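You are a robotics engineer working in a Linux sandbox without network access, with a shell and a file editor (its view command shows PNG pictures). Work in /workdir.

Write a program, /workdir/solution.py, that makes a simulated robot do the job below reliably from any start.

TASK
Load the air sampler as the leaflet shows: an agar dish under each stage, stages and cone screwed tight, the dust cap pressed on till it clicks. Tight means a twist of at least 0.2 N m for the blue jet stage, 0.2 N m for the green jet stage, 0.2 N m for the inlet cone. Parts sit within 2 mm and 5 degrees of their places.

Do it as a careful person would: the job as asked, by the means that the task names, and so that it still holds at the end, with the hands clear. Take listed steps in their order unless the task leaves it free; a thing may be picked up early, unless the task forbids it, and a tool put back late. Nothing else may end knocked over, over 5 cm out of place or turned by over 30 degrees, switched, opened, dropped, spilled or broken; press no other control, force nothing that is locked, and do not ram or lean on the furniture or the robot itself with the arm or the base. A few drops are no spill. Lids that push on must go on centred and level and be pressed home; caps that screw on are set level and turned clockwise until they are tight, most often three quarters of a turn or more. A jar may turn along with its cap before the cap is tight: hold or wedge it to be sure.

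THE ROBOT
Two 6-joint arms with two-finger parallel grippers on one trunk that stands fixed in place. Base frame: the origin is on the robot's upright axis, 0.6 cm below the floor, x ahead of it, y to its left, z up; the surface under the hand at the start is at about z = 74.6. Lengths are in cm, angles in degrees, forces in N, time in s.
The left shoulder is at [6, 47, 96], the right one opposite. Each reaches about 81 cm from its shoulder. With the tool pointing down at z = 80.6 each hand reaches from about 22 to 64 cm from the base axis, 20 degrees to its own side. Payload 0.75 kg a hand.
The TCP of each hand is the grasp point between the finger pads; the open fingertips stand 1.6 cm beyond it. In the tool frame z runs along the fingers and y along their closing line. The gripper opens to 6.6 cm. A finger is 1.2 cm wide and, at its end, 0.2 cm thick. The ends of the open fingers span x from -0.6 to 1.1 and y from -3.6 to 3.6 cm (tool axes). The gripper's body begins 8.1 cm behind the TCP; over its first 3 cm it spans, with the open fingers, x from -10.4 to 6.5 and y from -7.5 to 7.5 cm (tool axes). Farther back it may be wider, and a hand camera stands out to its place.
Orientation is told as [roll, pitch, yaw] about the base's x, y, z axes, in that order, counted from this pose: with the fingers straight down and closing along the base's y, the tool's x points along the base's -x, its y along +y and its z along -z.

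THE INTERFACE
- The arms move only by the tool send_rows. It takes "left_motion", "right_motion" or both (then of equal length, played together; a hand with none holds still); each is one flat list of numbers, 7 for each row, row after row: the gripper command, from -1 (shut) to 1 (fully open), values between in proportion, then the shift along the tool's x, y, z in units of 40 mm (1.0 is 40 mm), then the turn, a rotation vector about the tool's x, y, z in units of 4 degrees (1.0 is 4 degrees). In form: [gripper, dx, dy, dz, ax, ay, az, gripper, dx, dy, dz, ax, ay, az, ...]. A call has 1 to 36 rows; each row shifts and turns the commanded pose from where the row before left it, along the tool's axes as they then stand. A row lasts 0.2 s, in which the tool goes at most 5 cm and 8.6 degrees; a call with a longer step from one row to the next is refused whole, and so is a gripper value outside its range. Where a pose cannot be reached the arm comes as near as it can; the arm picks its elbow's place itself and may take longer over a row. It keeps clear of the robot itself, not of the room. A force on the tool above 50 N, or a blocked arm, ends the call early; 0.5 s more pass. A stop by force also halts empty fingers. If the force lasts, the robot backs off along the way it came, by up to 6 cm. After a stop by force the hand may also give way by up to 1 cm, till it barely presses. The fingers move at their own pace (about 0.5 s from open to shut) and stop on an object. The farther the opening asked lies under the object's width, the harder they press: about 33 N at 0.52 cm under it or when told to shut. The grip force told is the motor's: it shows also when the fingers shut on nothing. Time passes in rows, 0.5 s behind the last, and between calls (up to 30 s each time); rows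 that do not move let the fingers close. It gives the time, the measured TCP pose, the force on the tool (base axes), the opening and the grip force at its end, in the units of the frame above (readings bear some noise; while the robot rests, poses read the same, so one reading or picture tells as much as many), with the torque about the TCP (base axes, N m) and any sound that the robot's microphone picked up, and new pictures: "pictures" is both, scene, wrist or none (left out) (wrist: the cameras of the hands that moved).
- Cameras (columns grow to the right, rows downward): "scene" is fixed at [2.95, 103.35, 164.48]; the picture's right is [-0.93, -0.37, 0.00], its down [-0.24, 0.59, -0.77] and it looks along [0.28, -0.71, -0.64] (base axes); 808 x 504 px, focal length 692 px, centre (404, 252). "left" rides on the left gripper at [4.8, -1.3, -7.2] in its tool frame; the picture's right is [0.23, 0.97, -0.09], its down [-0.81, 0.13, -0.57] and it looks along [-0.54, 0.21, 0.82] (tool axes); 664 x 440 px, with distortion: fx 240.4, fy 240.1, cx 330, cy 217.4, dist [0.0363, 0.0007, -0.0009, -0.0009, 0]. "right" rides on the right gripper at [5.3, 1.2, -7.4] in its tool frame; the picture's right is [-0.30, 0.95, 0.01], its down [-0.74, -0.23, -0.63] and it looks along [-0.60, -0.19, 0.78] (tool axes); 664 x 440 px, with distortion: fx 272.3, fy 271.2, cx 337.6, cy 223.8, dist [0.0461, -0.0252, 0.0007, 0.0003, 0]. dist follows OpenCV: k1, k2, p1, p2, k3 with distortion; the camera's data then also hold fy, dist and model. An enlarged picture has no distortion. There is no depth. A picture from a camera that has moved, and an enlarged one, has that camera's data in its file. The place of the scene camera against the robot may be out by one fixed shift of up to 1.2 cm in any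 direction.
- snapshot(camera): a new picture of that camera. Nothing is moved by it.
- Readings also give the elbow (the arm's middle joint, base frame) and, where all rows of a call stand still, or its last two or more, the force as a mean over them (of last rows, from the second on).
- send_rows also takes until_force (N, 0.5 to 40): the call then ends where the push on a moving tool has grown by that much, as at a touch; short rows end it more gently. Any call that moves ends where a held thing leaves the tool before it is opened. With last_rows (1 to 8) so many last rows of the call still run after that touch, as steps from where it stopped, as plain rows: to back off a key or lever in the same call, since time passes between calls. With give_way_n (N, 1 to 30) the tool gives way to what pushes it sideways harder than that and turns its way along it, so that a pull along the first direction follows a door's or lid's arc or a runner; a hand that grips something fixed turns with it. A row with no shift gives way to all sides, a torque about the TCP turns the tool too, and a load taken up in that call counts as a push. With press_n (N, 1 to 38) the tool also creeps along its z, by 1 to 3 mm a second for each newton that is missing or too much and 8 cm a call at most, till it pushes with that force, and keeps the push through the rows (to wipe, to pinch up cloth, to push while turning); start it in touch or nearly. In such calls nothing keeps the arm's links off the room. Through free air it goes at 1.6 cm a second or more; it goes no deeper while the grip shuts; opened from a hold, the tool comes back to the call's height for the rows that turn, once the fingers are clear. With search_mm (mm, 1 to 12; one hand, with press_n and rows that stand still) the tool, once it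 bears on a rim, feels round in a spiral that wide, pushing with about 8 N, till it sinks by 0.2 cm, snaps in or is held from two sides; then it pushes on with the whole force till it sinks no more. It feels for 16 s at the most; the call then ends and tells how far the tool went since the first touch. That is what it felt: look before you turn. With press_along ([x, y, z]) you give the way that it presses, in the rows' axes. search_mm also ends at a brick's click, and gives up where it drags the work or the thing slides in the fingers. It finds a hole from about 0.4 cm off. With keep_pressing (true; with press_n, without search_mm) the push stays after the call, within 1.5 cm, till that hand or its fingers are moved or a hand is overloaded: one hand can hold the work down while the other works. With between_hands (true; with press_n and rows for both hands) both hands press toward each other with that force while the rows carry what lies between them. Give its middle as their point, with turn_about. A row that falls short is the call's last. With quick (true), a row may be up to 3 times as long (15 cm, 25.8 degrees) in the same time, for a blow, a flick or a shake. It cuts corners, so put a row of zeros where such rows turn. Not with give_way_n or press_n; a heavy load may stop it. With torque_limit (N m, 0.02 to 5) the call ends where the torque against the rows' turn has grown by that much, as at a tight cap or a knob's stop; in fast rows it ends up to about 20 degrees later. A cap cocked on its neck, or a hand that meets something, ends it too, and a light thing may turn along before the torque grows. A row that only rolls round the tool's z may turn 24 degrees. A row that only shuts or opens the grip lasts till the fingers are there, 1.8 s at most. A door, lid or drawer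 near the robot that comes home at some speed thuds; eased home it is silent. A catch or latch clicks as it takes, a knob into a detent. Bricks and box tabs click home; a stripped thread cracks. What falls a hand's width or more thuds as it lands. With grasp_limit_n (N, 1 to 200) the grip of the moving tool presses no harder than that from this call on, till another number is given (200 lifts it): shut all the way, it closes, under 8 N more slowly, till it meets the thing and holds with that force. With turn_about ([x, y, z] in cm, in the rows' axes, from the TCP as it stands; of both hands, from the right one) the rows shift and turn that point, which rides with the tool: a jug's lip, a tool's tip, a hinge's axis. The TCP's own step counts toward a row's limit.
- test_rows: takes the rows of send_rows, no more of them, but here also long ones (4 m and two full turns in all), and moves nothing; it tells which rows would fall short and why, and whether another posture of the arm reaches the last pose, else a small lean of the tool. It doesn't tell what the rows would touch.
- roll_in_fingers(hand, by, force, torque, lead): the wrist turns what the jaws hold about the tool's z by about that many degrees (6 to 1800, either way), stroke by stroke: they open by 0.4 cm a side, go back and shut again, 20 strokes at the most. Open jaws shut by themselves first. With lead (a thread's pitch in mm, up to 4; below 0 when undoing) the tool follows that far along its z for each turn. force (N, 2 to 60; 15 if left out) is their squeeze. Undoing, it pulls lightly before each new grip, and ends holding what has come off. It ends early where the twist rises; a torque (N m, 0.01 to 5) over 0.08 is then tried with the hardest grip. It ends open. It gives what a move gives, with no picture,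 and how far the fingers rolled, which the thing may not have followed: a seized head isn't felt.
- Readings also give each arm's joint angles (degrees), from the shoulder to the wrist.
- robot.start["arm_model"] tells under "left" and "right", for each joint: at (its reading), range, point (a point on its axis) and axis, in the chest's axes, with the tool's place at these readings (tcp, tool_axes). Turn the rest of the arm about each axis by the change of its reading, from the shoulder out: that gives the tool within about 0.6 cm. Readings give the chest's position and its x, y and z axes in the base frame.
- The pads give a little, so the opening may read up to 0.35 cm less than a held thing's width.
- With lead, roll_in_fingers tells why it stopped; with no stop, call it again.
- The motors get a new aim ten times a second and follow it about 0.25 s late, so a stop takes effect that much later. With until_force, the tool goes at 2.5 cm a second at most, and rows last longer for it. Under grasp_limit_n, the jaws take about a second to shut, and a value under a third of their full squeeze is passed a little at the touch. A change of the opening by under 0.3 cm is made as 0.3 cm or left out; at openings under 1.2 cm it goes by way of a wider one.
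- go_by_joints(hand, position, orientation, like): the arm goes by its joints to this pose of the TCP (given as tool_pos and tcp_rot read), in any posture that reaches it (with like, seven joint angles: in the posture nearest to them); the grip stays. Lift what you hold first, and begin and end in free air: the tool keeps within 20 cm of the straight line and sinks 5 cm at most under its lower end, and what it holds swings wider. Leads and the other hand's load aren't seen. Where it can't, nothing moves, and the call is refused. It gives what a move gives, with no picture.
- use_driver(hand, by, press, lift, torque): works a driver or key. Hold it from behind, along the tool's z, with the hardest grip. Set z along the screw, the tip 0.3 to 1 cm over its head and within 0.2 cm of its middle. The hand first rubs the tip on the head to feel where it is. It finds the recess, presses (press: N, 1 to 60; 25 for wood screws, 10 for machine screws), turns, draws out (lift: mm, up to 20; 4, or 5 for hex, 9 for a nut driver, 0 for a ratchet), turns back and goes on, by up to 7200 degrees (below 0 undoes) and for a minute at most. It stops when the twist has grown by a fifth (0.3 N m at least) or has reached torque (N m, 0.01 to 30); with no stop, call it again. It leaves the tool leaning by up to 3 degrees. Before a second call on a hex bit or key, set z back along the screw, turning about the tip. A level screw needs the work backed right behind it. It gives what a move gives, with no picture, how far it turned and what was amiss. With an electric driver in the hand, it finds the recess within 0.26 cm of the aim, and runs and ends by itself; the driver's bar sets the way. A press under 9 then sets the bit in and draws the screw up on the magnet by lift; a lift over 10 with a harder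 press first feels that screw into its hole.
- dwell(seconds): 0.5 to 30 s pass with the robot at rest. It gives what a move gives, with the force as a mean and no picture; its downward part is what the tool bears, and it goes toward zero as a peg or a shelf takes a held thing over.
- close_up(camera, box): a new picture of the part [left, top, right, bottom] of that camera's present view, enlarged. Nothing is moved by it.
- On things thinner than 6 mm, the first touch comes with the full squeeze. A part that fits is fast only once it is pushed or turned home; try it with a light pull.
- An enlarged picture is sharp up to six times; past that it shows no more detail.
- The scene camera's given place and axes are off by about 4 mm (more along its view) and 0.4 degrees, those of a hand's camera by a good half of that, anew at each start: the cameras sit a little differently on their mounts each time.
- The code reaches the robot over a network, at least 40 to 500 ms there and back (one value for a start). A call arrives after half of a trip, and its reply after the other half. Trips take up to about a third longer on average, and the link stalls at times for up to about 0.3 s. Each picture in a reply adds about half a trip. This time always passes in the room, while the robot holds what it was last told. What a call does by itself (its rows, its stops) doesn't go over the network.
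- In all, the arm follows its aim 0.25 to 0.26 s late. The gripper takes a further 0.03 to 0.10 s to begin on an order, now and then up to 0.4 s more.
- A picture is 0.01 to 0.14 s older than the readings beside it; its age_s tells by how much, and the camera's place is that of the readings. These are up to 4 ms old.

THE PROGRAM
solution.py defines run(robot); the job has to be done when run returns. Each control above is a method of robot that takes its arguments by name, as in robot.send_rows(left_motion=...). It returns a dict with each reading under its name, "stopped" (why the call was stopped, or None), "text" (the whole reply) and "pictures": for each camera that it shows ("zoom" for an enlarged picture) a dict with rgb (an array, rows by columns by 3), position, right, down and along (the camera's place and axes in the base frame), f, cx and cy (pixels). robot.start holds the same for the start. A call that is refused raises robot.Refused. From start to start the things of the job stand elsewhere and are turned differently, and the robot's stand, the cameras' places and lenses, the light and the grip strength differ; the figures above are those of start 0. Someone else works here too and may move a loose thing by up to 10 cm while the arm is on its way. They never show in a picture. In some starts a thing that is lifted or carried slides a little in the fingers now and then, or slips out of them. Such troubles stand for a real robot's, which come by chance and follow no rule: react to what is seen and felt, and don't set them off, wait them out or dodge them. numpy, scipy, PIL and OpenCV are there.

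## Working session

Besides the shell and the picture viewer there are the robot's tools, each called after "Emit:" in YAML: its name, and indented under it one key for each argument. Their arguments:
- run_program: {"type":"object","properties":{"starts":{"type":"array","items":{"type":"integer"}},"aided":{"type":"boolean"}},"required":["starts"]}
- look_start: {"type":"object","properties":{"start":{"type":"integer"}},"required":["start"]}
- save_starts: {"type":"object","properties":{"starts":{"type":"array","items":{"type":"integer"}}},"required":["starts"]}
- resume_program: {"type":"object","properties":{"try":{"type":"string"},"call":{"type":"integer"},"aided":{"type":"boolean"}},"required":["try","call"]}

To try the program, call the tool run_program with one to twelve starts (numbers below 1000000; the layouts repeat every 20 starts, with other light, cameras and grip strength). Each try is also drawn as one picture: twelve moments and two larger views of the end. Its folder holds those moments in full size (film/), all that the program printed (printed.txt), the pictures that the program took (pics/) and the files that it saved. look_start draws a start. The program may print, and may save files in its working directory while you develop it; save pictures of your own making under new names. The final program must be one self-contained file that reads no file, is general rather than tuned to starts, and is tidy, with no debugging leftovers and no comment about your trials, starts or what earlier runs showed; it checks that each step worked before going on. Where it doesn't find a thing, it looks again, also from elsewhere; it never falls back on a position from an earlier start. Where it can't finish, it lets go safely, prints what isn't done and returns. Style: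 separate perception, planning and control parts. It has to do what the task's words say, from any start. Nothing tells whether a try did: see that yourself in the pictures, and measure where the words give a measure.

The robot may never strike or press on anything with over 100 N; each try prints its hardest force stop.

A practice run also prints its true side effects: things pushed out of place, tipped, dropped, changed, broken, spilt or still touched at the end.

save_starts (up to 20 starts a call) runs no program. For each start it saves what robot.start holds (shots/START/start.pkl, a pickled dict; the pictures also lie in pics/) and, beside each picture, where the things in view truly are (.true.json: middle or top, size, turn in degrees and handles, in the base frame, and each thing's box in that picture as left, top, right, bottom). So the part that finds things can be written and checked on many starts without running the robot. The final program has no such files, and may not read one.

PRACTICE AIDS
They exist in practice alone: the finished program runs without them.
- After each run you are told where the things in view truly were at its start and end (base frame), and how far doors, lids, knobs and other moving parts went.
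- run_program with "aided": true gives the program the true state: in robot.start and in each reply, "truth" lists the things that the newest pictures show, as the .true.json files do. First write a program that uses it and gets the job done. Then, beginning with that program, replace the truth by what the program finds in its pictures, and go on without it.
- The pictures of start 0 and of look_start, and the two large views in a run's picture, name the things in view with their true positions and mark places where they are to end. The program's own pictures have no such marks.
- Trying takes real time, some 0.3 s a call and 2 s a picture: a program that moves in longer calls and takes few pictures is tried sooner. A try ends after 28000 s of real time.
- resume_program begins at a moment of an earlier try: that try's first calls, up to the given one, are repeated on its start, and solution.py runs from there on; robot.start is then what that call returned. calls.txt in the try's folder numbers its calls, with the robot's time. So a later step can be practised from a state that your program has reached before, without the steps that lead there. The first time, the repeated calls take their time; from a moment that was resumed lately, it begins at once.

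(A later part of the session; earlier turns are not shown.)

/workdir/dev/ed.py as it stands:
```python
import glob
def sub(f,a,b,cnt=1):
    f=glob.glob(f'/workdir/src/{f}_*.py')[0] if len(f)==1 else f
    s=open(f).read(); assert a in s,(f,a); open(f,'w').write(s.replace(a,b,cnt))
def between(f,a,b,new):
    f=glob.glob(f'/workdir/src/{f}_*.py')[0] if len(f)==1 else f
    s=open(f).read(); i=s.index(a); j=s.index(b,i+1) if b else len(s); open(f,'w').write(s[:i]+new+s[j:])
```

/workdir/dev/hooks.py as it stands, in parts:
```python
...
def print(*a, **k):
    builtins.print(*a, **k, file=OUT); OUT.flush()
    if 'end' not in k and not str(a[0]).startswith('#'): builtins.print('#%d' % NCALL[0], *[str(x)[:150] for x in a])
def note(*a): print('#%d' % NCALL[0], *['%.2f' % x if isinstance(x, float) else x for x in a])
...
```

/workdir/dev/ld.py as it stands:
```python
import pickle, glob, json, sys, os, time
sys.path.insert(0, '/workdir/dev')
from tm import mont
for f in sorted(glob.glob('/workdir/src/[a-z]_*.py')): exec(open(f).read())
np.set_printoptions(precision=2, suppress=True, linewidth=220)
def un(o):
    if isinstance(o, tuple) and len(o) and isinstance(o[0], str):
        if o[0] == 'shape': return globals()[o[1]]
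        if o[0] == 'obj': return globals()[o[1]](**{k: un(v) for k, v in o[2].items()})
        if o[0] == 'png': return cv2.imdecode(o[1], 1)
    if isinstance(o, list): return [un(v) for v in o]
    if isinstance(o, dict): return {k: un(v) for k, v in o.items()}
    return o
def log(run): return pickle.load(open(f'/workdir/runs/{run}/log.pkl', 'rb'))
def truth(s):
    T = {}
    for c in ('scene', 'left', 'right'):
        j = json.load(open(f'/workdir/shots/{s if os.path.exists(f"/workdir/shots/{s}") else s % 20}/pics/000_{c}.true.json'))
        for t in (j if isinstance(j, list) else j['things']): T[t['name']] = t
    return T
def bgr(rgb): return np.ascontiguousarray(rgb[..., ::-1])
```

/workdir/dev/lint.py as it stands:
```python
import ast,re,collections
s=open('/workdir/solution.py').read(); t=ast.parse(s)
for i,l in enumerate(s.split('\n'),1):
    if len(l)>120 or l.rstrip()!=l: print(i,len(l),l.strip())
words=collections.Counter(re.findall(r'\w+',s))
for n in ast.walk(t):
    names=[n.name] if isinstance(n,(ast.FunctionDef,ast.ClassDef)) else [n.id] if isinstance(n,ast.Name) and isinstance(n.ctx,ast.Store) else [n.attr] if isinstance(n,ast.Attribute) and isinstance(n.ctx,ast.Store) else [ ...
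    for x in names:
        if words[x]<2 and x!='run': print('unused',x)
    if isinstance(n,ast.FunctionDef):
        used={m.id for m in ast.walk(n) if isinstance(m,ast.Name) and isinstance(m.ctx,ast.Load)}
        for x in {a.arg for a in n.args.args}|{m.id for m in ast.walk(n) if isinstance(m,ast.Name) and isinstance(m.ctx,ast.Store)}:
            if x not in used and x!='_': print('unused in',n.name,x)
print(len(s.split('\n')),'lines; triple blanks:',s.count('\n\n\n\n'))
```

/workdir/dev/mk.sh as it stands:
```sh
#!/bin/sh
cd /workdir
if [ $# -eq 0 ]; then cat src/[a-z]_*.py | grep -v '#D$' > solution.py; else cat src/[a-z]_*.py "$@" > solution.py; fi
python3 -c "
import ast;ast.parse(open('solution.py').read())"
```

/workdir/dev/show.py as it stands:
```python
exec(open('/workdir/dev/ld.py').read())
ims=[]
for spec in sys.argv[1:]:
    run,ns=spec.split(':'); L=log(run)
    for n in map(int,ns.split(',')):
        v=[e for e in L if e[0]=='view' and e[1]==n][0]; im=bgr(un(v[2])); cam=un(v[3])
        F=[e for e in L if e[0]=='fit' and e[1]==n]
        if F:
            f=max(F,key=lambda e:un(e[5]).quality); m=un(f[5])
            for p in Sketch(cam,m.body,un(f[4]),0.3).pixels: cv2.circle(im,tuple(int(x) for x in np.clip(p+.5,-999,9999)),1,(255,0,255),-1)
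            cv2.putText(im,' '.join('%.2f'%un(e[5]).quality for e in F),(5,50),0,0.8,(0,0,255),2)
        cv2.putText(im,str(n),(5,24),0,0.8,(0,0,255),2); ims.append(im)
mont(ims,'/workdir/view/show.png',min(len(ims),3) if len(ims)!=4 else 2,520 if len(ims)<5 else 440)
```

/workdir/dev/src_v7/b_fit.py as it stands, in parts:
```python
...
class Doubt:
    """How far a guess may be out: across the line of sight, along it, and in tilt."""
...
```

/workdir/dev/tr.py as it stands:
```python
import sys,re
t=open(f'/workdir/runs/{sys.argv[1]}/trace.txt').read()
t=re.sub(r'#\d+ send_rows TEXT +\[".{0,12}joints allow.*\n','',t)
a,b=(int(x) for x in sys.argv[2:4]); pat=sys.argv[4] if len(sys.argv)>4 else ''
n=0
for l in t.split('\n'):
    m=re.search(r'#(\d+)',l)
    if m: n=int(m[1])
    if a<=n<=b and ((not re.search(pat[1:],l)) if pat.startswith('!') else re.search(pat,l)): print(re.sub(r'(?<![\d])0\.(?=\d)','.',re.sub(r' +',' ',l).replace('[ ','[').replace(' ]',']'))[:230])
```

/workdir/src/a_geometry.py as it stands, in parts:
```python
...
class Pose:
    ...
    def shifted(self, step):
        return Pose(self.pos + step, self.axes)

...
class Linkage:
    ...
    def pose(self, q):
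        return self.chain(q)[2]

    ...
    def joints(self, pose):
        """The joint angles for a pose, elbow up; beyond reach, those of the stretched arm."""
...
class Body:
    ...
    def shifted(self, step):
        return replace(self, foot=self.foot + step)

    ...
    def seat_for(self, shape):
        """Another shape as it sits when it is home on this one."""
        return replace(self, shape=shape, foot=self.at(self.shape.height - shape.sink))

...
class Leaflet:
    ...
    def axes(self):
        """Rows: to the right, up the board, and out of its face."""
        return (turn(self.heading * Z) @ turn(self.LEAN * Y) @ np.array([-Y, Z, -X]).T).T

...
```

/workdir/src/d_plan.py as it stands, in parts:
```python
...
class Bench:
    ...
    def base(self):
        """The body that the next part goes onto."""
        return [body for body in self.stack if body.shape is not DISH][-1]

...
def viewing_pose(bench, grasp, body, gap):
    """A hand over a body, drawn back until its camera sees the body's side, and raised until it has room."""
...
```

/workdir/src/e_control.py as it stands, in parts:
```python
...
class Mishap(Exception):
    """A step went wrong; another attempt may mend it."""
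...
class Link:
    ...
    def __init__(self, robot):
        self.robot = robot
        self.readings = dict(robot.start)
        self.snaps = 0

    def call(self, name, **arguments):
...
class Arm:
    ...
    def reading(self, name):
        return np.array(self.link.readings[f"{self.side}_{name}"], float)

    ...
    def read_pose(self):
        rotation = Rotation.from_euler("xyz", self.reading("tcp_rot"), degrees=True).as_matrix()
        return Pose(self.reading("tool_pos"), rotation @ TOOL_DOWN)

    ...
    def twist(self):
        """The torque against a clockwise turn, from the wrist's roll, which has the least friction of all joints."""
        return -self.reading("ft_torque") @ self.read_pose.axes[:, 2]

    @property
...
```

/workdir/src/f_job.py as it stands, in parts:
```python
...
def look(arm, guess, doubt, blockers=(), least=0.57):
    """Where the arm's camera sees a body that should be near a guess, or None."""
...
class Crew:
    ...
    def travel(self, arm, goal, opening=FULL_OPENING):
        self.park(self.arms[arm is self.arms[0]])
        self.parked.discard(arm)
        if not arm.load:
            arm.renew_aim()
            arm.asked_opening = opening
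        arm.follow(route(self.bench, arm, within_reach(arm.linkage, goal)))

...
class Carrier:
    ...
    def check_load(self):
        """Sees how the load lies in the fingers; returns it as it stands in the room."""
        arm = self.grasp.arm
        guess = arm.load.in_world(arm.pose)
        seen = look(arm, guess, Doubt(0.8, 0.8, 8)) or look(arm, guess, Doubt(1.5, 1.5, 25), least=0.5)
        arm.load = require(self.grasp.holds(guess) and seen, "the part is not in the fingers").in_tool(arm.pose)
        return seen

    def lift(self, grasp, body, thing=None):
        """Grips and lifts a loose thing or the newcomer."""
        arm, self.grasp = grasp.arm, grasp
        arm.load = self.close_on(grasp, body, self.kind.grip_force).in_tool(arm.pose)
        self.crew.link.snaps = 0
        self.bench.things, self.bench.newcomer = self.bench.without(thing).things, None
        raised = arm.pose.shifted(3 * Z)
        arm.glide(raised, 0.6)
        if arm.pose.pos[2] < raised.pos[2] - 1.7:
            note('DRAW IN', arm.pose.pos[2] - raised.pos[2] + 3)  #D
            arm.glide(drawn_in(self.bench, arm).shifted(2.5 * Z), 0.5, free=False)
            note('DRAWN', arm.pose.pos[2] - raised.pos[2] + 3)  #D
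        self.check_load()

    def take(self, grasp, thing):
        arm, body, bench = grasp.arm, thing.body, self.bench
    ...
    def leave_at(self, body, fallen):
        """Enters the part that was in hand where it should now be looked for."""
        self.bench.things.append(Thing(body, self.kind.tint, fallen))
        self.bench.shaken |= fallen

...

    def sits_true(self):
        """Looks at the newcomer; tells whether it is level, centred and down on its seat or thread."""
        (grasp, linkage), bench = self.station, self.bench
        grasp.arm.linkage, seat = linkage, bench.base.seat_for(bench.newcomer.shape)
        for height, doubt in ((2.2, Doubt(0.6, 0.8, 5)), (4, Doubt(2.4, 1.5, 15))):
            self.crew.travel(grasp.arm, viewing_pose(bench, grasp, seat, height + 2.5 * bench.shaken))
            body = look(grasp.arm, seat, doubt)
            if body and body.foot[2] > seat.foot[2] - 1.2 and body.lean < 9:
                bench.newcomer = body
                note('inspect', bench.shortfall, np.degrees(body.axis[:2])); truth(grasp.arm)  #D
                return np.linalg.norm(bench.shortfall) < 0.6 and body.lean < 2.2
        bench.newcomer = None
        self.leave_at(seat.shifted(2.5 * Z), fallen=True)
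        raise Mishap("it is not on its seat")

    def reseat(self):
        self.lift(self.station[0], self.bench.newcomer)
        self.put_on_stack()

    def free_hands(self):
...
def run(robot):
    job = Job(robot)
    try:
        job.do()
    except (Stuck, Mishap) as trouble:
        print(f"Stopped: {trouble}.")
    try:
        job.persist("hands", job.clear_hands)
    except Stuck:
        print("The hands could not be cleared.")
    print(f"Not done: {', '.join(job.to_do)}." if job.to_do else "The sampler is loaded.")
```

Emit:
run_program:
  starts: [394,402,369,368,375,379,360,344,345,346,351,353]

```text
start 394: the program ran to its end; ended at 1687 s after 913 calls; force stops 0; side effects: none; picture: runs/043_start394/film.png
truly, at the start (base frame, cm): red agar dish middle [45.3, 24.3, 74.5], turned 96.0 degrees; yellow agar dish middle [66.5, -32.9, 74.5], turned -4.0 degrees; brown agar dish middle [47.6, 17.4, 74.5], turned -98.0 degrees; blue jet stage middle [43.2, -7.3, 75.6], turned 79.0 degrees; green jet stage middle [31.6, -22.0, 75.6], turned 161.0 degrees; inlet cone middle [64.8, -1.7, 76.6], turned -143.0 degrees; orange dust cap middle [60.5, 23.7, 74.7], turned -102.0 degrees
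truly, at the end (base frame, cm): red agar dish middle [53.3, -8.4, 81.8], turned -6.0 degrees; brown agar dish middle [53.3, -8.4, 87.4], turned 62.0 degrees; blue jet stage middle [53.3, -8.4, 82.5], turned -46.0 degrees; green jet stage middle [53.3, -8.4, 85.2], turned -102.0 degrees; inlet cone middle [53.3, -8.4, 89.0], turned -110.0 degrees; orange dust cap middle [53.3, -8.4, 91.4], turned -95.0 degrees
#152 inlet cone: the fingers do not get round the part
#171 inlet cone: the fingers do not get round the part
#188 inlet cone: something is in the hand's way
#879 CAUGHT
#913 The sampler is loaded.

start 402: the program ran to its end; ended at 1466 s after 803 calls; force stops 0; side effects: none; picture: runs/043_start402/film.png
truly, at the start (base frame, cm): yellow agar dish middle [53.9, 23.2, 74.3], turned 62.0 degrees; red agar dish middle [33.3, -3.2, 74.3], turned 171.0 degrees; brown agar dish middle [34.1, -15.3, 74.3], turned 80.0 degrees; blue jet stage middle [73.1, -24.6, 75.5], turned 177.0 degrees; green jet stage middle [52.9, -26.3, 75.5], turned -23.0 degrees; inlet cone middle [58.9, -16.4, 76.4], turned -62.0 degrees; orange dust cap middle [46.4, 15.0, 74.5], turned -171.0 degrees
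truly, at the end (base frame, cm): yellow agar dish middle [48.8, -1.1, 81.5], turned -18.0 degrees; red agar dish middle [48.8, -1.0, 84.3], turned -131.0 degrees; brown agar dish middle [48.7, -1.2, 87.0], turned 177.0 degrees; blue jet stage middle [48.8, -1.1, 82.2], turned 9.0 degrees; green jet stage middle [48.8, -1.1, 84.9], turned 132.0 degrees; inlet cone middle [48.8, -1.1, 88.6], turned 155.0 degrees; orange dust cap middle [48.8, -1.1, 90.9], turned -111.0 degrees
#757 CAUGHT
#803 The sampler is loaded.

start 369: the program ran to its end; ended at 1606 s after 851 calls; force stops 0; side effects: none; picture: runs/043_start369/film.png
truly, at the start (base frame, cm): red agar dish middle [35.6, -2.4, 74.3], turned -70.0 degrees; brown agar dish middle [49.0, 15.6, 74.3], turned 157.0 degrees; yellow agar dish middle [72.7, -28.6, 74.3], turned -139.0 degrees; blue jet stage middle [52.3, -23.8, 75.4], turned 89.0 degrees; green jet stage middle [45.9, -35.3, 75.4], turned -127.0 degrees; inlet cone middle [62.9, -2.3, 76.4], turned -93.0 degrees; orange dust cap middle [40.5, 25.0, 74.4], turned 46.0 degrees
truly, at the end (base frame, cm): red agar dish middle [48.8, -5.7, 81.7], turned -34.0 degrees; brown agar dish middle [48.8, -5.8, 84.5], turned -170.0 degrees; blue jet stage middle [48.8, -5.8, 82.3], turned -43.0 degrees; inlet cone middle [48.8, -5.8, 89.0], turned 94.0 degrees; orange dust cap middle [48.8, -5.8, 91.4], turned 144.0 degrees
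#305 brown agar dish: the part is not under the hand
#803 CAUGHT
#851 The sampler is loaded.

start 368: the program ran to its end; ended at 1356 s after 670 calls; force stops 0; side effects: none; picture: runs/043_start368/film.png
truly, at the start (base frame, cm): brown agar dish middle [59.1, 22.1, 74.5], turned 16.0 degrees; yellow agar dish middle [61.2, 39.0, 74.5], turned -160.0 degrees; red agar dish middle [52.7, -2.8, 74.5], turned 133.0 degrees; blue jet stage middle [61.0, -22.7, 75.6], turned -121.0 degrees; green jet stage middle [36.5, -21.4, 75.6], turned -170.0 degrees; inlet cone middle [61.2, 9.9, 76.5], turned 86.0 degrees; orange dust cap middle [37.2, 4.0, 74.7], turned 70.0 degrees
truly, at the end (base frame, cm): brown agar dish middle [46.0, 9.9, 81.4], turned 19.0 degrees; yellow agar dish middle [46.0, 9.8, 84.0], turned -175.0 degrees; blue jet stage middle [46.0, 9.8, 82.0], turned -75.0 degrees; green jet stage middle [46.0, 9.8, 84.6], turned 162.0 degrees; inlet cone middle [46.0, 9.8, 88.2], turned -177.0 degrees; orange dust cap middle [46.0, 9.8, 90.4], turned 0.0 degrees; crusted electrode middle [47.9, -87.2, 74.7], turned -82.0 degrees
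#670 The sampler is loaded.

start 375: the program ran to its end; ended at 1430 s after 828 calls; force stops 0; side effects: none; picture: runs/043_start375/film.png
truly, at the start (base frame, cm): red agar dish middle [48.4, 9.5, 75.5], turned -174.0 degrees; yellow agar dish middle [50.1, 24.9, 75.5], turned 167.0 degrees; brown agar dish middle [52.2, -17.8, 75.5], turned 91.0 degrees; blue jet stage middle [62.1, 4.4, 76.6], turned -85.0 degrees; green jet stage middle [33.5, -31.2, 76.6], turned -126.0 degrees; inlet cone middle [34.3, -4.8, 77.7], turned 14.0 degrees; orange dust cap middle [60.5, -18.3, 75.6], turned 51.0 degrees
truly, at the end (base frame, cm): red agar dish middle [45.7, -7.1, 83.1], turned -128.0 degrees; blue jet stage middle [45.7, -7.0, 83.7], turned 136.0 degrees; green jet stage middle [45.7, -7.0, 86.6], turned 17.0 degrees; inlet cone middle [45.7, -7.0, 90.5], turned -60.0 degrees; orange dust cap middle [45.7, -7.0, 93.0], turned 48.0 degrees
#786 CAUGHT
#828 The sampler is loaded.

start 379: the program ran to its end; ended at 1372 s after 729 calls; force stops 0; side effects: none; picture: runs/043_start379/film.png
truly, at the start (base frame, cm): red agar dish middle [57.8, -22.9, 74.2], turned 64.0 degrees; yellow agar dish middle [33.3, -7.2, 74.2], turned 67.0 degrees; brown agar dish middle [62.3, 15.3, 74.2], turned 132.0 degrees; blue jet stage middle [62.1, -1.3, 75.4], turned -142.0 degrees; green jet stage middle [39.2, -27.4, 75.4], turned -5.0 degrees; inlet cone middle [29.3, -22.8, 76.4], turned 96.0 degrees; orange dust cap middle [42.3, 7.3, 74.4], turned 103.0 degrees
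truly, at the end (base frame, cm): yellow agar dish middle [44.9, -9.3, 84.6], turned 136.0 degrees; brown agar dish middle [44.8, -9.4, 87.4], turned 66.0 degrees; blue jet stage middle [44.8, -9.4, 82.4], turned 148.0 degrees; green jet stage middle [44.8, -9.4, 85.2], turned -31.0 degrees; inlet cone middle [44.8, -9.4, 89.1], turned 56.0 degrees; orange dust cap middle [44.8, -9.4, 91.5], turned 111.0 degrees
#358 CAUGHT
#729 The sampler is loaded.

start 360: the program ran to its end; ended at 1699 s after 772 calls; force stops 0; side effects: none; picture: runs/043_start360/film.png
truly, at the start (base frame, cm): yellow agar dish middle [45.1, -4.4, 75.2], turned -152.0 degrees; red agar dish middle [47.0, 45.0, 75.2], turned -59.0 degrees; brown agar dish middle [55.8, 25.9, 75.2], turned -14.0 degrees; blue jet stage middle [36.3, 7.2, 76.3], turned 36.0 degrees; green jet stage middle [38.9, -11.7, 76.3], turned 171.0 degrees; inlet cone middle [54.6, 5.2, 77.2], turned -38.0 degrees; orange dust cap middle [38.2, 36.3, 75.3], turned -20.0 degrees; leaflet middle [72.5, 12.8, 87.0], turned -96.0 degrees
truly, at the end (base frame, cm): red agar dish middle [46.3, 20.4, 84.6], turned 1.0 degrees; brown agar dish middle [46.3, 20.4, 87.2], turned 86.0 degrees; blue jet stage middle [46.3, 20.4, 82.6], turned -7.0 degrees; green jet stage middle [46.3, 20.4, 85.2], turned 98.0 degrees; inlet cone middle [46.3, 20.4, 88.7], turned -131.0 degrees; orange dust cap middle [46.3, 20.4, 90.9], turned 68.0 degrees; crusted electrode middle [43.9, -76.6, 75.3], turned -84.0 degrees
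#772 The sampler is loaded.

start 344: the program ran to its end; ended at 1538 s after 724 calls; force stops 0; side effects: none; picture: runs/043_start344/film.png
truly, at the start (base frame, cm): red agar dish middle [40.2, 10.3, 74.8], turned -14.0 degrees; brown agar dish middle [45.7, -41.3, 74.8], turned -135.0 degrees; yellow agar dish middle [46.9, 21.8, 74.8], turned 7.0 degrees; blue jet stage middle [53.0, -5.5, 75.8], turned -17.0 degrees; green jet stage middle [26.7, -38.8, 75.8], turned 146.0 degrees; inlet cone middle [51.7, -21.7, 76.7], turned 147.0 degrees; orange dust cap middle [30.2, -2.7, 74.9], turned 144.0 degrees
truly, at the end (base frame, cm): red agar dish middle [44.1, -7.2, 81.5], turned 27.0 degrees; yellow agar dish middle [44.1, -7.3, 86.7], turned 72.0 degrees; blue jet stage middle [44.0, -7.3, 82.1], turned -121.0 degrees; green jet stage middle [44.0, -7.3, 84.7], turned -106.0 degrees; inlet cone middle [44.0, -7.3, 88.1], turned 9.0 degrees; orange dust cap middle [44.0, -7.3, 90.3], turned 109.0 degrees
#136 red agar dish: the part has moved
#724 The sampler is loaded.

start 345: the program ran to its end; ended at 1311 s after 701 calls; force stops 0; side effects: none; picture: runs/043_start345/film.png
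truly, at the start (base frame, cm): red agar dish middle [58.4, 7.7, 74.2], turned 68.0 degrees; brown agar dish middle [38.3, 25.0, 74.2], turned 2.0 degrees; blue jet stage middle [40.2, -5.5, 75.3], turned -130.0 degrees; green jet stage middle [56.5, -22.7, 75.3], turned -7.0 degrees; inlet cone middle [33.1, 14.0, 76.2], turned 138.0 degrees; orange dust cap middle [45.0, 30.8, 74.3], turned -58.0 degrees; leaflet middle [77.0, 12.6, 87.7], turned -85.0 degrees
truly, at the end (base frame, cm): brown agar dish middle [44.4, 14.2, 86.9], turned 19.0 degrees; blue jet stage middle [44.4, 14.2, 82.0], turned 106.0 degrees; green jet stage middle [44.4, 14.2, 84.8], turned 107.0 degrees; inlet cone middle [44.4, 14.2, 88.5], turned -73.0 degrees; orange dust cap middle [44.4, 14.2, 90.9], turned 23.0 degrees; crusted electrode middle [54.7, -82.3, 74.3], turned -77.0 degrees
#701 The sampler is loaded.

start 346: the program ran to its end; ended at 1631 s after 773 calls; force stops 0; side effects: none; picture: runs/043_start346/film.png
truly, at the start (base frame, cm): red agar dish middle [56.3, 22.9, 74.6], turned -54.0 degrees; brown agar dish middle [57.0, 33.5, 74.6], turned 168.0 degrees; yellow agar dish middle [49.3, 34.1, 74.6], turned -138.0 degrees; blue jet stage middle [33.7, 2.7, 75.8], turned -148.0 degrees; green jet stage middle [32.6, 19.1, 75.8], turned 118.0 degrees; inlet cone middle [51.5, -6.1, 76.8], turned 56.0 degrees; orange dust cap middle [43.2, -3.1, 74.7], turned -32.0 degrees
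truly, at the end (base frame, cm): red agar dish middle [47.0, 14.9, 82.2], turned 41.0 degrees; brown agar dish middle [47.0, 14.9, 85.1], turned 136.0 degrees; yellow agar dish middle [46.9, 14.9, 88.0], turned -78.0 degrees; blue jet stage middle [47.0, 15.0, 82.9], turned 54.0 degrees; green jet stage middle [47.0, 15.0, 85.8], turned -111.0 degrees; inlet cone middle [47.0, 15.0, 89.7], turned -89.0 degrees; orange dust cap middle [47.0, 15.0, 92.2], turned -47.0 degrees; crusted electrode middle [51.3, -82.0, 74.7], turned -80.0 degrees
#446 inlet cone: stopped in row 9 (left hand): the held thing left the tool; the commanded pose is now the measured one
#735 CAUGHT
#773 The sampler is loaded.

start 351: the program ran to its end; ended at 1587 s after 922 calls; force stops 0; side effects: none; picture: runs/043_start351/film.png
truly, at the start (base frame, cm): brown agar dish middle [61.3, 18.6, 75.1], turned 67.0 degrees; yellow agar dish middle [31.6, 9.9, 75.1], turned 53.0 degrees; red agar dish middle [47.7, 12.2, 75.1], turned 77.0 degrees; blue jet stage middle [41.2, -5.3, 76.2], turned -92.0 degrees; green jet stage middle [59.7, -29.3, 76.2], turned 53.0 degrees; inlet cone middle [51.3, -18.4, 77.1], turned 50.0 degrees; orange dust cap middle [49.6, -38.7, 75.2], turned 81.0 degrees
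truly, at the end (base frame, cm): brown agar dish middle [55.0, -6.4, 82.1], turned -99.0 degrees; yellow agar dish middle [54.9, -6.3, 84.8], turned 17.0 degrees; red agar dish middle [55.0, -6.4, 87.5], turned -139.0 degrees; blue jet stage middle [54.9, -6.4, 82.7], turned 123.0 degrees; green jet stage middle [54.9, -6.4, 85.4], turned -165.0 degrees; inlet cone middle [54.9, -6.4, 89.1], turned -177.0 degrees; orange dust cap middle [54.9, -6.4, 91.4], turned -152.0 degrees
#436 CAUGHT
#922 The sampler is loaded.

start 353: the program ran to its end; ended at 2476 s after 1116 calls; force stops 0; side effects: none; picture: runs/043_start353/film.png
truly, at the start (base frame, cm): brown agar dish middle [58.8, 1.8, 75.0], turned -70.0 degrees; yellow agar dish middle [36.2, -41.1, 75.0], turned 41.0 degrees; red agar dish middle [37.7, 3.2, 75.0], turned 113.0 degrees; blue jet stage middle [49.8, -26.0, 76.0], turned -80.0 degrees; green jet stage middle [61.1, -25.3, 76.0], turned 127.0 degrees; inlet cone middle [38.2, -21.3, 76.9], turned -153.0 degrees; orange dust cap middle [53.7, 23.5, 75.1], turned -153.0 degrees
truly, at the end (base frame, cm): brown agar dish middle [50.5, -7.3, 81.6], turned -49.0 degrees; red agar dish middle [50.6, -7.3, 86.7], turned 116.0 degrees; blue jet stage middle [50.5, -7.3, 82.2], turned -173.0 degrees; green jet stage middle [50.5, -7.3, 84.8], turned -31.0 degrees; inlet cone middle [50.5, -7.3, 88.2], turned 101.0 degrees; orange dust cap middle [50.5, -7.3, 90.4], turned -96.0 degrees
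#902 dust cap: it does not sit true
#907 RESEAT
#918 dust cap: stopped in row 8 (left hand): the held thing left the tool; the commanded pose is now the measured one
#950 dust cap: it has not clicked
#983 dust cap: it has not clicked
#1017 dust cap: it has not clicked
#1049 dust cap: it has not clicked
#1081 dust cap: it has not clicked
#1112 dust cap: it has not clicked
#1112 Stopped: trouble with the dust cap.
#1116 Not done: dust cap.
```

```bash
cd /workdir && python3 dev/tr.py 043_start353 850 952 | cut -c1-170; grep -n "heard" runs/043_start353/trace.txt | cut -c1-160
```

```text
#850 look Shape .90 [.82 .59 .09] [-1.2 -1.3] 
#853 look Shape .91 [.02 .05 -.03] [.1 0.] 
#856 look CAP .98 [-.1 -.61 -.12] [-.3 1.8] 
#859 look CAP .98 [0. -.01 -.02] [-0. -.2] 
#865 look CAP .90 [.03 -.03 -.03] [0. 0.] 
#868 look CAP .91 [-.01 .01 0.] [.2 -.1] 
#869 look Shape .95 [.01 .03 -.02] [-0. 0.] 
#869 direct [.01 .03 -.02]
#870 above foot-ref [-.01 .04 .18] tilt [.4 -.06] F [2. -2. 4.] T [.18 .2 0.] w 2.72 9.6
#872 look CAP .88 [-.01 .01 .01] [-.1 .1] 
#872 lower foot-ref [-.07 .06 -.07] tilt [.45 -.01] F [2. -3. 4.] T [.24 .11 .02] w 2.72 9.7
#874 look CAP .88 [.01 -.01 0.] [-1.2 1.5] 
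#874 lower foot-ref [-.02 .04 -.66] tilt [-.73 1.57] F [-2. 1. 3.] T [.15 .13 -.01] w 2.72 9.6
#876 look CAP .85 [-.03 .03 .01] [.8 -1.] 
#876 lower foot-ref [-.07 -.01 -1.] tilt [-.23 .78] F [-1. 1. 4.] T [-.09 -.15 .01] w 2.72 9.7
#881 look CAP .93 [0. -.01 .13] [-0. -.1] 
#881 inspect [0. -.01 .13] [-.05 -.1]
#881 press right 18 [0. -.01 .13]
#886 look CAP .89 [.09 .18 .01] [0. -.6] 
#893 depth 6 [-.04 .05 -.05] [4. 4. 6.]
#894 depth 9 [-.06 .06 -.05] [8. 6. 9.]
#895 send_rows TEXT ['heard: snap']
#895 depth 12 [-.07 .03 -.19] [8. 7. 13.]
#902 look CAP .91 [.03 .05 -.05] [-3.3 2.7] 
#902 inspect [.07 .01 -.05] [-3.28 2.67]
dust cap: it does not sit true
#907 look CAP .92 [.02 .04 -.03] [-3.1 2.9] 
#907 inspect [.06 .01 -.03] [-3.11 2.89]
RESEAT
#909 look CAP .96 [-.04 0. .05] [3.3 -3.] 
#918 send_rows STOP stopped in row 8 (left hand): the held thing left the tool; the commanded pose is now the measured one []
dust cap: stopped in row 8 (left hand): the held thing left the tool; the commanded pose is now the measured one
#923 look CAP .96 [-.09 .05 .06] [.3 -.1] 
#923 inspect [-.1 .05 .06] [.29 -.14]
#923 press right 18 [-.1 .05 .06]
#928 look CAP .88 [.02 -.01 -0.] [.6 .7] 
#933 depth 6 [-.06 .04 -.1] [-9. -7. 1.]
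#934 depth 9 [-.05 .04 -.1] [6. 4. 8.]
#935 depth 12 [-.06 .04 -.09] [-1. -1. 8.]
#936 depth 15 [-.06 .04 -.1] [-10. -9. 10.]
#937 depth 18 [-.04 .04 -.11] [7. 5. 18.]
#938 depth 21 [-.05 .04 -.12] [-12. -11. 14.]
#939 depth 24 [-.04 .03 -.12] [-0. -1. 23.]
#940 depth 27 [-.03 .04 -.12] [-4. -4. 25.]
#941 depth 30 [-.02 .04 -.13] [-8. -7. 27.]
#942 depth 33 [-.01 .04 -.12] [2. 2. 32.]
#943 depth 36 [-.02 .04 -.12] [4. 3. 36.]
#950 look CAP .95 [-.09 .04 .06] [.2 -.2] 
#950 inspect [-.09 .04 .06] [.23 -.19]
dust cap: it has not clicked
215:#895 send_rows TEXT  ['heard: snap']
```

```bash
cd /workdir && python3 dev/show.py 043_start353:881,902,923; for f in runs/0{29,31,35,36,37,43}_*/trace.txt; do grep -B1 " inspect" $f | grep -v "^--" | paste - - ; done | python3 -c "
import sys,re,numpy as np
D={}
for l in sys.stdin:
    sh=l.split()[2]; v=[float(x) for x in re.findall(r'-?\d+\.\d*',l.split('inspect')[1])]
    D.setdefault(sh,[]).append([np.hypot(*v[:2]),v[2],np.hypot(*v[3:5])])
np.set_printoptions(precision=2,suppress=True)
for k,v in D.items():
    v=np.array(v); print(k,len(v)); print(np.sort(v,0)[-7:].T)
"
```

```text
DISH 213
[[0.13 0.13 0.13 0.14 0.16 0.24 0.57]
 [0.07 0.07 0.07 0.08 0.09 0.18 0.22]
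 [0.76 0.82 0.83 1.06 1.13 3.54 4.35]]
STAGE 137
[[0.08 0.08 0.09 0.09 0.1  0.2  0.24]
 [0.37 0.37 0.39 0.39 0.41 0.45 0.49]
 [1.13 1.18 1.23 1.46 1.54 1.61 7.55]]
CONE 67
[[0.1  0.1  0.11 0.11 0.11 0.12 0.14]
 [0.38 0.39 0.4  0.41 0.42 0.42 0.47]
 [0.85 1.02 1.1  1.12 1.16 1.27 1.46]]
CAP 145
[[0.11 0.11 0.11 0.12 0.12 0.13 0.14]
 [0.16 0.17 0.18 0.18 0.18 0.19 0.2 ]
 [0.52 0.52 0.53 0.55 0.64 4.23 4.25]]
```

View /workdir/view/show.png

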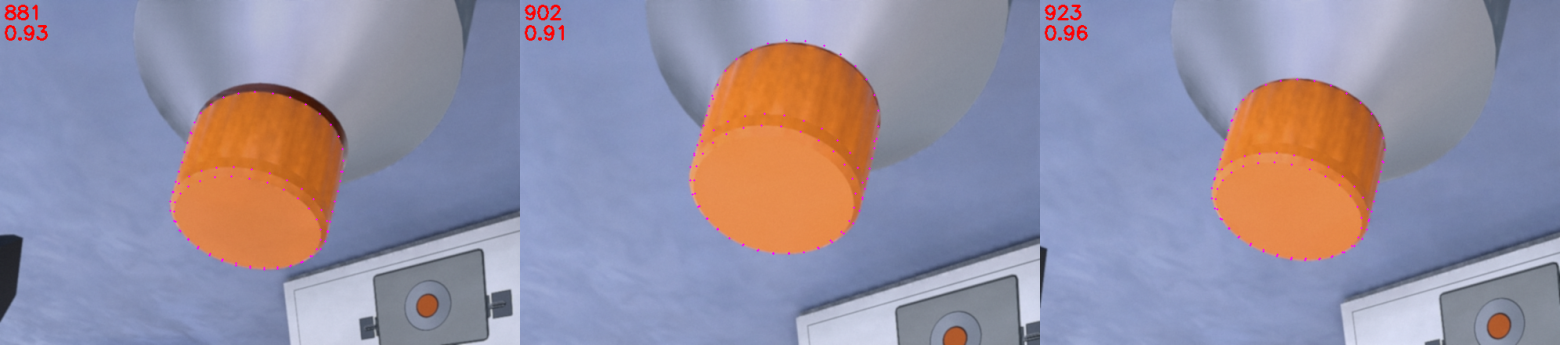

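```bash
cd /workdir && python3 - <<'EOF'
exec(open('/workdir/dev/ed.py').read())
sub('f','''        self.crew.link.snaps = 0
''','')
sub('f','''            note('DRAWN', arm.pose.pos[2] - raised.pos[2] + 3)  #D
        self.check_load()
''','''            note('DRAWN', arm.pose.pos[2] - raised.pos[2] + 3)  #D
        self.check_load()
        self.crew.link.snaps = 0
''')
between('f','    def sits_true(self):','    def reseat(self):','''    def sits_true(self):
        """Looks at the newcomer, twice if in doubt; tells whether it is level, centred and down on its seat."""
        (grasp, linkage), bench = self.station, self.bench
        grasp.arm.linkage, seat, found = linkage, bench.base.seat_for(bench.newcomer.shape), False
        for height, doubt in ((2.2, Doubt(0.6, 0.8, 5)), (4, Doubt(2.4, 1.5, 15))):
            self.crew.travel(grasp.arm, viewing_pose(bench, grasp, seat, height + 2.5 * bench.shaken))
            body = look(grasp.arm, seat, doubt)
            if body and body.foot[2] > seat.foot[2] - 1.2 and body.lean < 9:
                bench.newcomer, found = body, True
                note('inspect', bench.shortfall, np.degrees(body.axis[:2])); truth(grasp.arm)  #D
                if np.linalg.norm(bench.shortfall) < 0.6 and (body.lean < 2.2 or self.crew.link.snaps):
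                    return True
        if not found:
            bench.newcomer = None
            self.leave_at(seat.shifted(2.5 * Z), fallen=True)
            raise Mishap("it is not on its seat")
        return False

''')
sub('e','        self.snaps = 0\n','        self.snaps = 0      # clicks heard since a part was last lifted\n')
EOF
grep -h "heard" runs/0{29,31,35,36,37,42,43}_*/trace.txt | sed 's/.*heard/heard/' | sort | uniq -c; python3 - <<'EOF'
import glob,re,numpy as np
rows=[]
for f in sorted(glob.glob('/workdir/runs/037_*/trace.txt')+glob.glob('/workdir/runs/043_*/trace.txt')+glob.glob('/workdir/runs/036_*/trace.txt')):
    for k,blk in enumerate(open(f).read().split(' stroke ')[1:]):
        T=[[int(x) for x in m.split()] for m in re.findall(r'twists \[([^\]]*)\]',blk)]
        T=[t for t in T if t]
        rows.append((max(map(max,T[-3:])),f[14:26],k,blk.split('\n')[0],[max(t) for t in T],[len(t) for t in T]))
for r in sorted(rows)[:12]: print(*r)
print(len(rows), sorted(r[0] for r in rows)[-5:])
EOF
```

```text
     66 heard: snap']
      1 heard: thud']
10 037_start348 0 left 0 200 [10] [4]
29 036_start338 2 right 32 90 [2, -4, -1, 2, -1, 7, 11, 28, 27, 29, 28] [2, 2, 2, 2, 2, 9, 18, 18, 18, 18, 14]
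34 043_start351 2 right 36 90 [6, -4, -2, 6, 8, 18, 26, 27, 34, 30, 29] [2, 2, 2, 2, 9, 18, 18, 18, 18, 18, 18]
38 043_start353 2 right 18 90 [0, 3, 7, 10, 7, 22, 36, 38, 38, 37] [2, 2, 18, 18, 18, 18, 18, 14, 17, 18]
38 043_start369 2 right 18 90 [3, 6, 6, 7, 10, 12, 41, 36, 38, 38] [2, 2, 2, 2, 14, 18, 18, 18, 18, 14]
39 036_start333 2 right 18 90 [3, 0, 2, 5, 6, 26, 35, 39, 37, 35] [2, 2, 2, 10, 18, 18, 18, 18, 18, 18]
39 037_start341 2 left 32 90 [5, 5, 14, 15, 8, 37, 39, 36, 39, 34] [2, 2, 14, 18, 18, 18, 18, 18, 18, 18]
39 037_start355 2 right 12 120 [8, 5, 11, 35, 36, 39, 39] [3, 3, 15, 24, 24, 24, 24]
41 043_start360 2 left 0 200 [4, 12, 37, 41, 40] [4, 31, 37, 40, 40]
42 043_start402 2 right 32 90 [6, 1, 4, 1, 1, 24, 35, 40, 31, 42] [2, 2, 2, 2, 2, 6, 18, 18, 14, 18]
43 043_start375 2 right 12 120 [2, 6, 13, 19, 43, 42, 42] [3, 8, 24, 24, 24, 24, 24]
46 036_start322 2 right 32 90 [7, 14, 11, 13, 16, 34, 40, 38, 46, 38] [2, 2, 2, 2, 2, 17, 18, 18, 18, 17]
103 [118, 122, 122, 124, 124]
```

```bash
cd /workdir && python3 - <<'EOF'
exec(open('/workdir/dev/ed.py').read())
sub('e','''        """The torque against a clockwise turn, from the wrist's roll, which has the least friction of all joints."""
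        return -self.reading("ft_torque") @ self.read_pose.axes[:, 2]
''','''        """The torque against a clockwise turn about an upright axis, from the roll joint: it has the least friction."""
        roll_axis = self.read_pose.axes[:, 2]
        return self.reading("ft_torque") @ roll_axis / roll_axis[2]
''')
sub('f','''    except (Stuck, Mishap) as trouble:
        print(f"Stopped: {trouble}.")''','''    except Exception as trouble:    # whatever it is, the hands still have to let go
        print(f"Stopped: {trouble}.")
        if not isinstance(trouble, (Stuck, Mishap)): print('CRASH', traceback.format_exc()[-140:])  #D''')
EOF
cat src/c_find.py
```

```text
@dataclass(frozen=True)
class Kind:
    """What tells a part from the others, and how hard it is gripped."""
    shape: Shape
    hue: float
    chroma: float
    grip_force: float

    @property
    def tint(self):
        return self.chroma * np.exp(1j * np.radians(self.hue))


FULL_GRIP = 200
HUES = np.exp(2j * np.pi * np.arange(3) / 3)    # of red, green and blue
PARTS = {"red agar dish": Kind(DISH, -4, 1.1, 9), "brown agar dish": Kind(DISH, 15, 0.47, 9),
         "yellow agar dish": Kind(DISH, 43, 1.15, 9), "blue jet stage": Kind(STAGE, -150, 0.95, 16),
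         "green jet stage": Kind(STAGE, 142, 0.8, 16), "inlet cone": Kind(CONE, 0, 0, FULL_GRIP),
         "dust cap": Kind(CAP, 24, 1.4, 12)}


def colour_at(view, points):
    columns, rows = np.clip(view.camera.project(points) + 0.5, 0, view.camera.size - 1).astype(int).T
    return np.median(view.rgb[rows, columns], axis=0)


def tint_at(view, points, grey):
    """The colour at some points against a grey, as a complex number: its angle is the hue."""
    return colour_at(view, points) / grey @ HUES


def bench_grey(view):
    """The colour of the bench top, from the part of a wide picture that is clear of the fingers."""
    return np.median(view.rgb[:len(view.rgb) // 3], axis=(0, 1))


def disc(radius):
    """Points spread evenly over a disc in the plane."""
    k = np.arange(80)
    return radius * np.sqrt(k / 80)[:, None] * np.c_[np.cos(2.4 * k), np.sin(2.4 * k)]


def tint_of(view, body, grey):
    face = body.at(0.4 if body.shape is DISH else body.shape.height - 0.2)
    return tint_at(view, face + disc(0.65 * body.radius) @ frame(body.axis, X)[:2], grey)


def tint_mismatch(tint, kind):
    if kind.chroma == 0:
        return (abs(tint) / 0.1) ** 2
    miss = np.log(tint / kind.tint + 1e-6)
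    return (miss.real / 0.3) ** 2 + (miss.imag / np.hypot(0.14, 0.08 / np.maximum(abs(tint), 0.2))) ** 2


def assign(names, samples):
    """Gives each name the index of the sample (a shape and a tint) that suits it, if one does."""
    worst = 25.0
    costs = np.full((len(names), len(samples)), worst)
    for (row, name), (column, (shape, tint)) in itertools.product(enumerate(names), enumerate(samples)):
        if shape is PARTS[name].shape:
            costs[row, column] = min(tint_mismatch(tint, PARTS[name]), worst)
    return {names[row]: column for row, column in zip(*linear_sum_assignment(costs)) if costs[row, column] < worst}


def rectify(view, camera):
    """The picture as another camera at the same place would show it."""
    pixels = np.stack(np.meshgrid(*map(np.arange, camera.size)), -1)
    rays = np.dstack([(pixels - camera.centre) / camera.focal, np.ones(pixels.shape[:2])]) @ camera.axes
    source = view.camera.project(camera.eye + rays).astype(np.float32)
    return View(cv2.remap(view.rgb, source, None, cv2.INTER_CUBIC, borderValue=(255, 255, 255)), camera)


class Overhead:
    """The edges near a point as they would lie at its height, seen from straight above."""
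    DENSITY, BORDER = 7, 40     # pixels for each cm, and round the part that is searched

    def __init__(self, view, middle, reach):
        self.level, self.side = middle[2], int(2 * reach * self.DENSITY)
        eye = self.DENSITY * (view.camera.eye - middle)
        size = np.full(2, self.side + 2 * self.BORDER)
        self.view = rectify(view, Camera(view.camera.eye, np.diag([1.0, -1, -1]), np.full(2, eye[2]),
                                         size / 2 + eye[:2] * [1, -1], size))

    def window(self, image, step=(0, 0)):
        left, top = self.BORDER + np.round(step).astype(int)
        return image[top:top + self.side, left:left + self.side]

    def peaks(self, score, least):
        """The points at a score's highest peaks; the highest first."""
        points = []
        while score.max() > least and len(points) < 14:
            pixel = cv2.minMaxLoc(score)[3]
            points.append(self.view.camera.on_level(np.array(pixel) + self.BORDER, self.level))
            cv2.circle(score, pixel, int(3.2 * self.DENSITY), 0, -1)
        return points

    def circles(self):
        """The middles of level circles."""
        n, nearness = View.DIRECTIONS, 1 / (1 + (self.view.gaps / 1.3) ** 2)
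        spokes = [turn(180 * k / n * Z)[:2, 0] for k in range(2 * n)]
        scores = [np.mean([self.window(nearness[k % n], radius * spoke) for k, spoke in enumerate(spokes)], axis=0)
                  for radius in np.arange(6, self.BORDER - 2, 0.7)]
        return self.peaks(np.max(scores, axis=0), 0.62)

    def lumps(self, kind, grey):
        """The middles of patches of a part's size that have its colour, or edges of all directions."""
        width = int(2.4 * kind.shape.radius * self.DENSITY)
        patch = cv2.getStructuringElement(cv2.MORPH_ELLIPSE, (width, width)).astype(np.float32)
        edges = [cv2.filter2D(np.float32(gaps == 0), -1, patch / width) for gaps in self.view.gaps]
        coloured = np.float32(kind.chroma > 0) * (tint_mismatch(self.view.rgb / grey @ HUES, kind) < 8)
        score = np.tanh(3 * np.array(edges)).mean(0) + 2 * cv2.filter2D(coloured, -1, patch / patch.sum())
        return self.peaks(cv2.GaussianBlur(self.window(score), (0, 0), 4), 0.6)


def identify(view, middle, scale, blockers, grey):
    """The upright body that best explains a circle, and its tint; its size in the picture tells its distance."""
    candidates = []
    for shape, circle_height in ((DISH, 1.0), (STAGE, 3.0), (CAP, 1.4), (CONE, 3.8), (SOCKET, 1.4)):
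        rise = circle_height + Sampler.HEIGHT * (shape is SOCKET)
        circle = view.camera.on_level(view.camera.project(middle), middle[2] + rise)
        match = fit_body(view, Body(shape, circle - circle_height * Z, Z, scale), Doubt(1.8, 7, 4), blockers)
        tint = tint_of(view, match.body, grey)
        plausible = abs(tint) < 0.35 if shape is SOCKET else bool(assign(list(PARTS), [(shape, tint)]))
        lead = 0.07 * (shape is SOCKET)     # its rings would also pass for those of a dish or a stage
        candidates.append((match.quality + lead - 0.25 * (not plausible), match.body, tint))
    score, body, tint = max(candidates, key=lambda candidate: candidate[0])
    return (body, tint) if score > 0.66 else None


def has_colour(view, body, kind, grey):
    """Whether a body has a part's colour; a dish is grey from every side but above."""
    sight = unit(view.camera.eye - body.middle)
    tint = tint_at(view, body.middle + disc(0.4 * body.radius) @ frame(sight, X)[:2], grey)
    if body.shape is CONE or body.shape is DISH and angle_between(sight, body.axis) > 70:
        return abs(tint) < 0.25
    return tint_mismatch(tint, kind) < 12


def edges_explained(view, body, blockers):
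    """How much of the picture's edges a body accounts for, less how much of its outline lies on none."""
    sketch = Sketch(view.camera, body, blockers, 0.05)
    on_edge = view.gap_to_edge(sketch.pixels, sketch.normals) < 1.5
    hits, misses = (len(np.unique(sketch.pixels[mask] // 4, axis=0)) for mask in (on_edge, ~on_edge))
    return hits - 0.5 * misses


def right_way_round(view, cap):
    """A cap has nearly the same outline from both ends, but the open one is dark inside its rim."""
    top_in_sight = (view.camera.eye - cap.middle) @ cap.axis > 0
    end, spokes = cap.top if top_in_sight else cap.foot, disc(1)[1:] @ frame(cap.axis, X)[:2]
    inside, rim = (colour_at(view, end + cap.radius * steps).sum() for steps in (0.7 * spokes, 0.87 * unit(spokes)))
    return cap.pointed(-cap.axis) if (inside < 0.82 * rim) == top_in_sight else cap


def identify_fallen(view, guess, kind, blockers, grey):
    """A part near a guess, however it lies, or None."""
    doubt, rough = Doubt(2.2, 7, 16), []
    for lean, count in ((0, 1), (180, 1), (20, 6), (42, 10), (66, 12), (90, 15), (123, 12), (155, 6)):
        for heading in np.linspace(0, 360, count, endpoint=False):
            rough += rough_places(view, guess.pointed(turn(heading * Z) @ turn(lean * Y) @ Z), doubt, blockers, 2)
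    rough = [match for match in rough if not any(blocker.contains(match.body.middle) for blocker in blockers)
             and has_colour(view, match.body, kind, grey)]
    likely = rough[:4] + sorted(rough[4:], key=lambda match: match.quality)[-14:]
    matches = [fit_body(view, match.body, Doubt(0.3, 2, 14), blockers) for match in likely]
    MM[:] = [(edges_explained(view, m.body, blockers), m) for m in matches]  #D
    best = max((match.body for match in matches if match.quality > 0.68),
               key=lambda body: edges_explained(view, body, blockers), default=None)
    return right_way_round(view, best) if best and best.shape is CAP else best


MM = []  #D
def fit_housing(view, socket):
    """The sampler round a socket, turned so that its top edges lie on those of the picture."""
    def score(sampler):
        points, tangents = sampler.top_edges()
        gaps = view.gap_to_edge(*view.camera.project_edges(points, tangents))
        return np.mean(1 / (1 + (gaps / (0.3 * view.camera.pixels_per_cm(socket.foot))) ** 2))

    return max((Sampler(socket, bearing(socket.foot) + swing) for swing in range(-90, 90)), key=score)


def find_leaflet(view, guess):
    """The leaflet near a guess whose lines lie best on the picture's edges, and the share of them that does."""
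    camera, random, ranked = view.camera, np.random.default_rng(0), []
    places = guess.foot + grid(range(-18, 21), range(-35, 36), [0]) @ turn(guess.heading * Z).T
    for heading, scale in itertools.product(guess.heading + np.arange(-28, 29, 4), (0.93, 1.0, 1.07, 1.14)):
        points, tangents = Leaflet(np.zeros(3), heading, scale).outline(5)
        gaps = view.gap_to_edge(*camera.project_edges(places[:, None] + points, tangents))
        scores = (1 / (1 + (gaps / 4) ** 2)).mean(1)
        ranked.append((scores.max(), *places[scores.argmax()], heading, scale))

    def score(values, tolerance):
        points, tangents = Leaflet(values[:3], *values[3:]).outline(2)
        return np.mean(1 / (1 + (view.gap_to_edge(*camera.project_edges(points, tangents)) / tolerance) ** 2))

    def refine(values):
        for spread in np.geomspace(1.5, 0.1, 6):
            tries = values + random.normal(size=(40, 5)) * spread * [.6, .6, .5, 2.5, .02]
            values = max([values, *tries], key=lambda v: score(v, 1.5 + 2 * spread))
        return values

    best = max((refine(np.array(row[1:])) for row in sorted(ranked)[-3:]), key=lambda v: score(v, 2))
    return Leaflet(best[:3], *best[3:]), score(best, 2)


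def read_leaflet(view, leaflet):
    """The parts in the order of the leaflet's panels, or None if a panel can't be made out."""
    panels = {2: DISH, 3: STAGE, 4: DISH, 5: STAGE, 6: DISH}
    paper = leaflet.at(np.vstack([leaflet.panel(n) + (-3, 0) + disc(0.7) for n in panels]))
    columns, rows = np.clip(view.camera.project(paper), 0, view.camera.size - 1).astype(int).T
    grey = 0.38 * np.median(view.rgb[rows, columns], axis=0)
    samples = [(shape, tint_at(view, leaflet.at(leaflet.panel(n) + disc(1) * (1, 0.35)), grey))
               for n, shape in panels.items()]
    found = assign(list(PARTS), samples)
    if len(found) == len(panels):
        return [*sorted(found, key=found.get), "inlet cone", "dust cap"]
    return None
```

```bash
cd /workdir && sh dev/mk.sh && python3 dev/lint.py; wc -l solution.py; awk 'length>120' solution.py | head; grep -n '#D' solution.py | head; grep -n -i -E 'open\(|imwrite|pickle|np\.save|debug|truth' solution.py | head -20
```

```text
unused in grip self
2149 lines; triple blanks: 0
2148 solution.py
```

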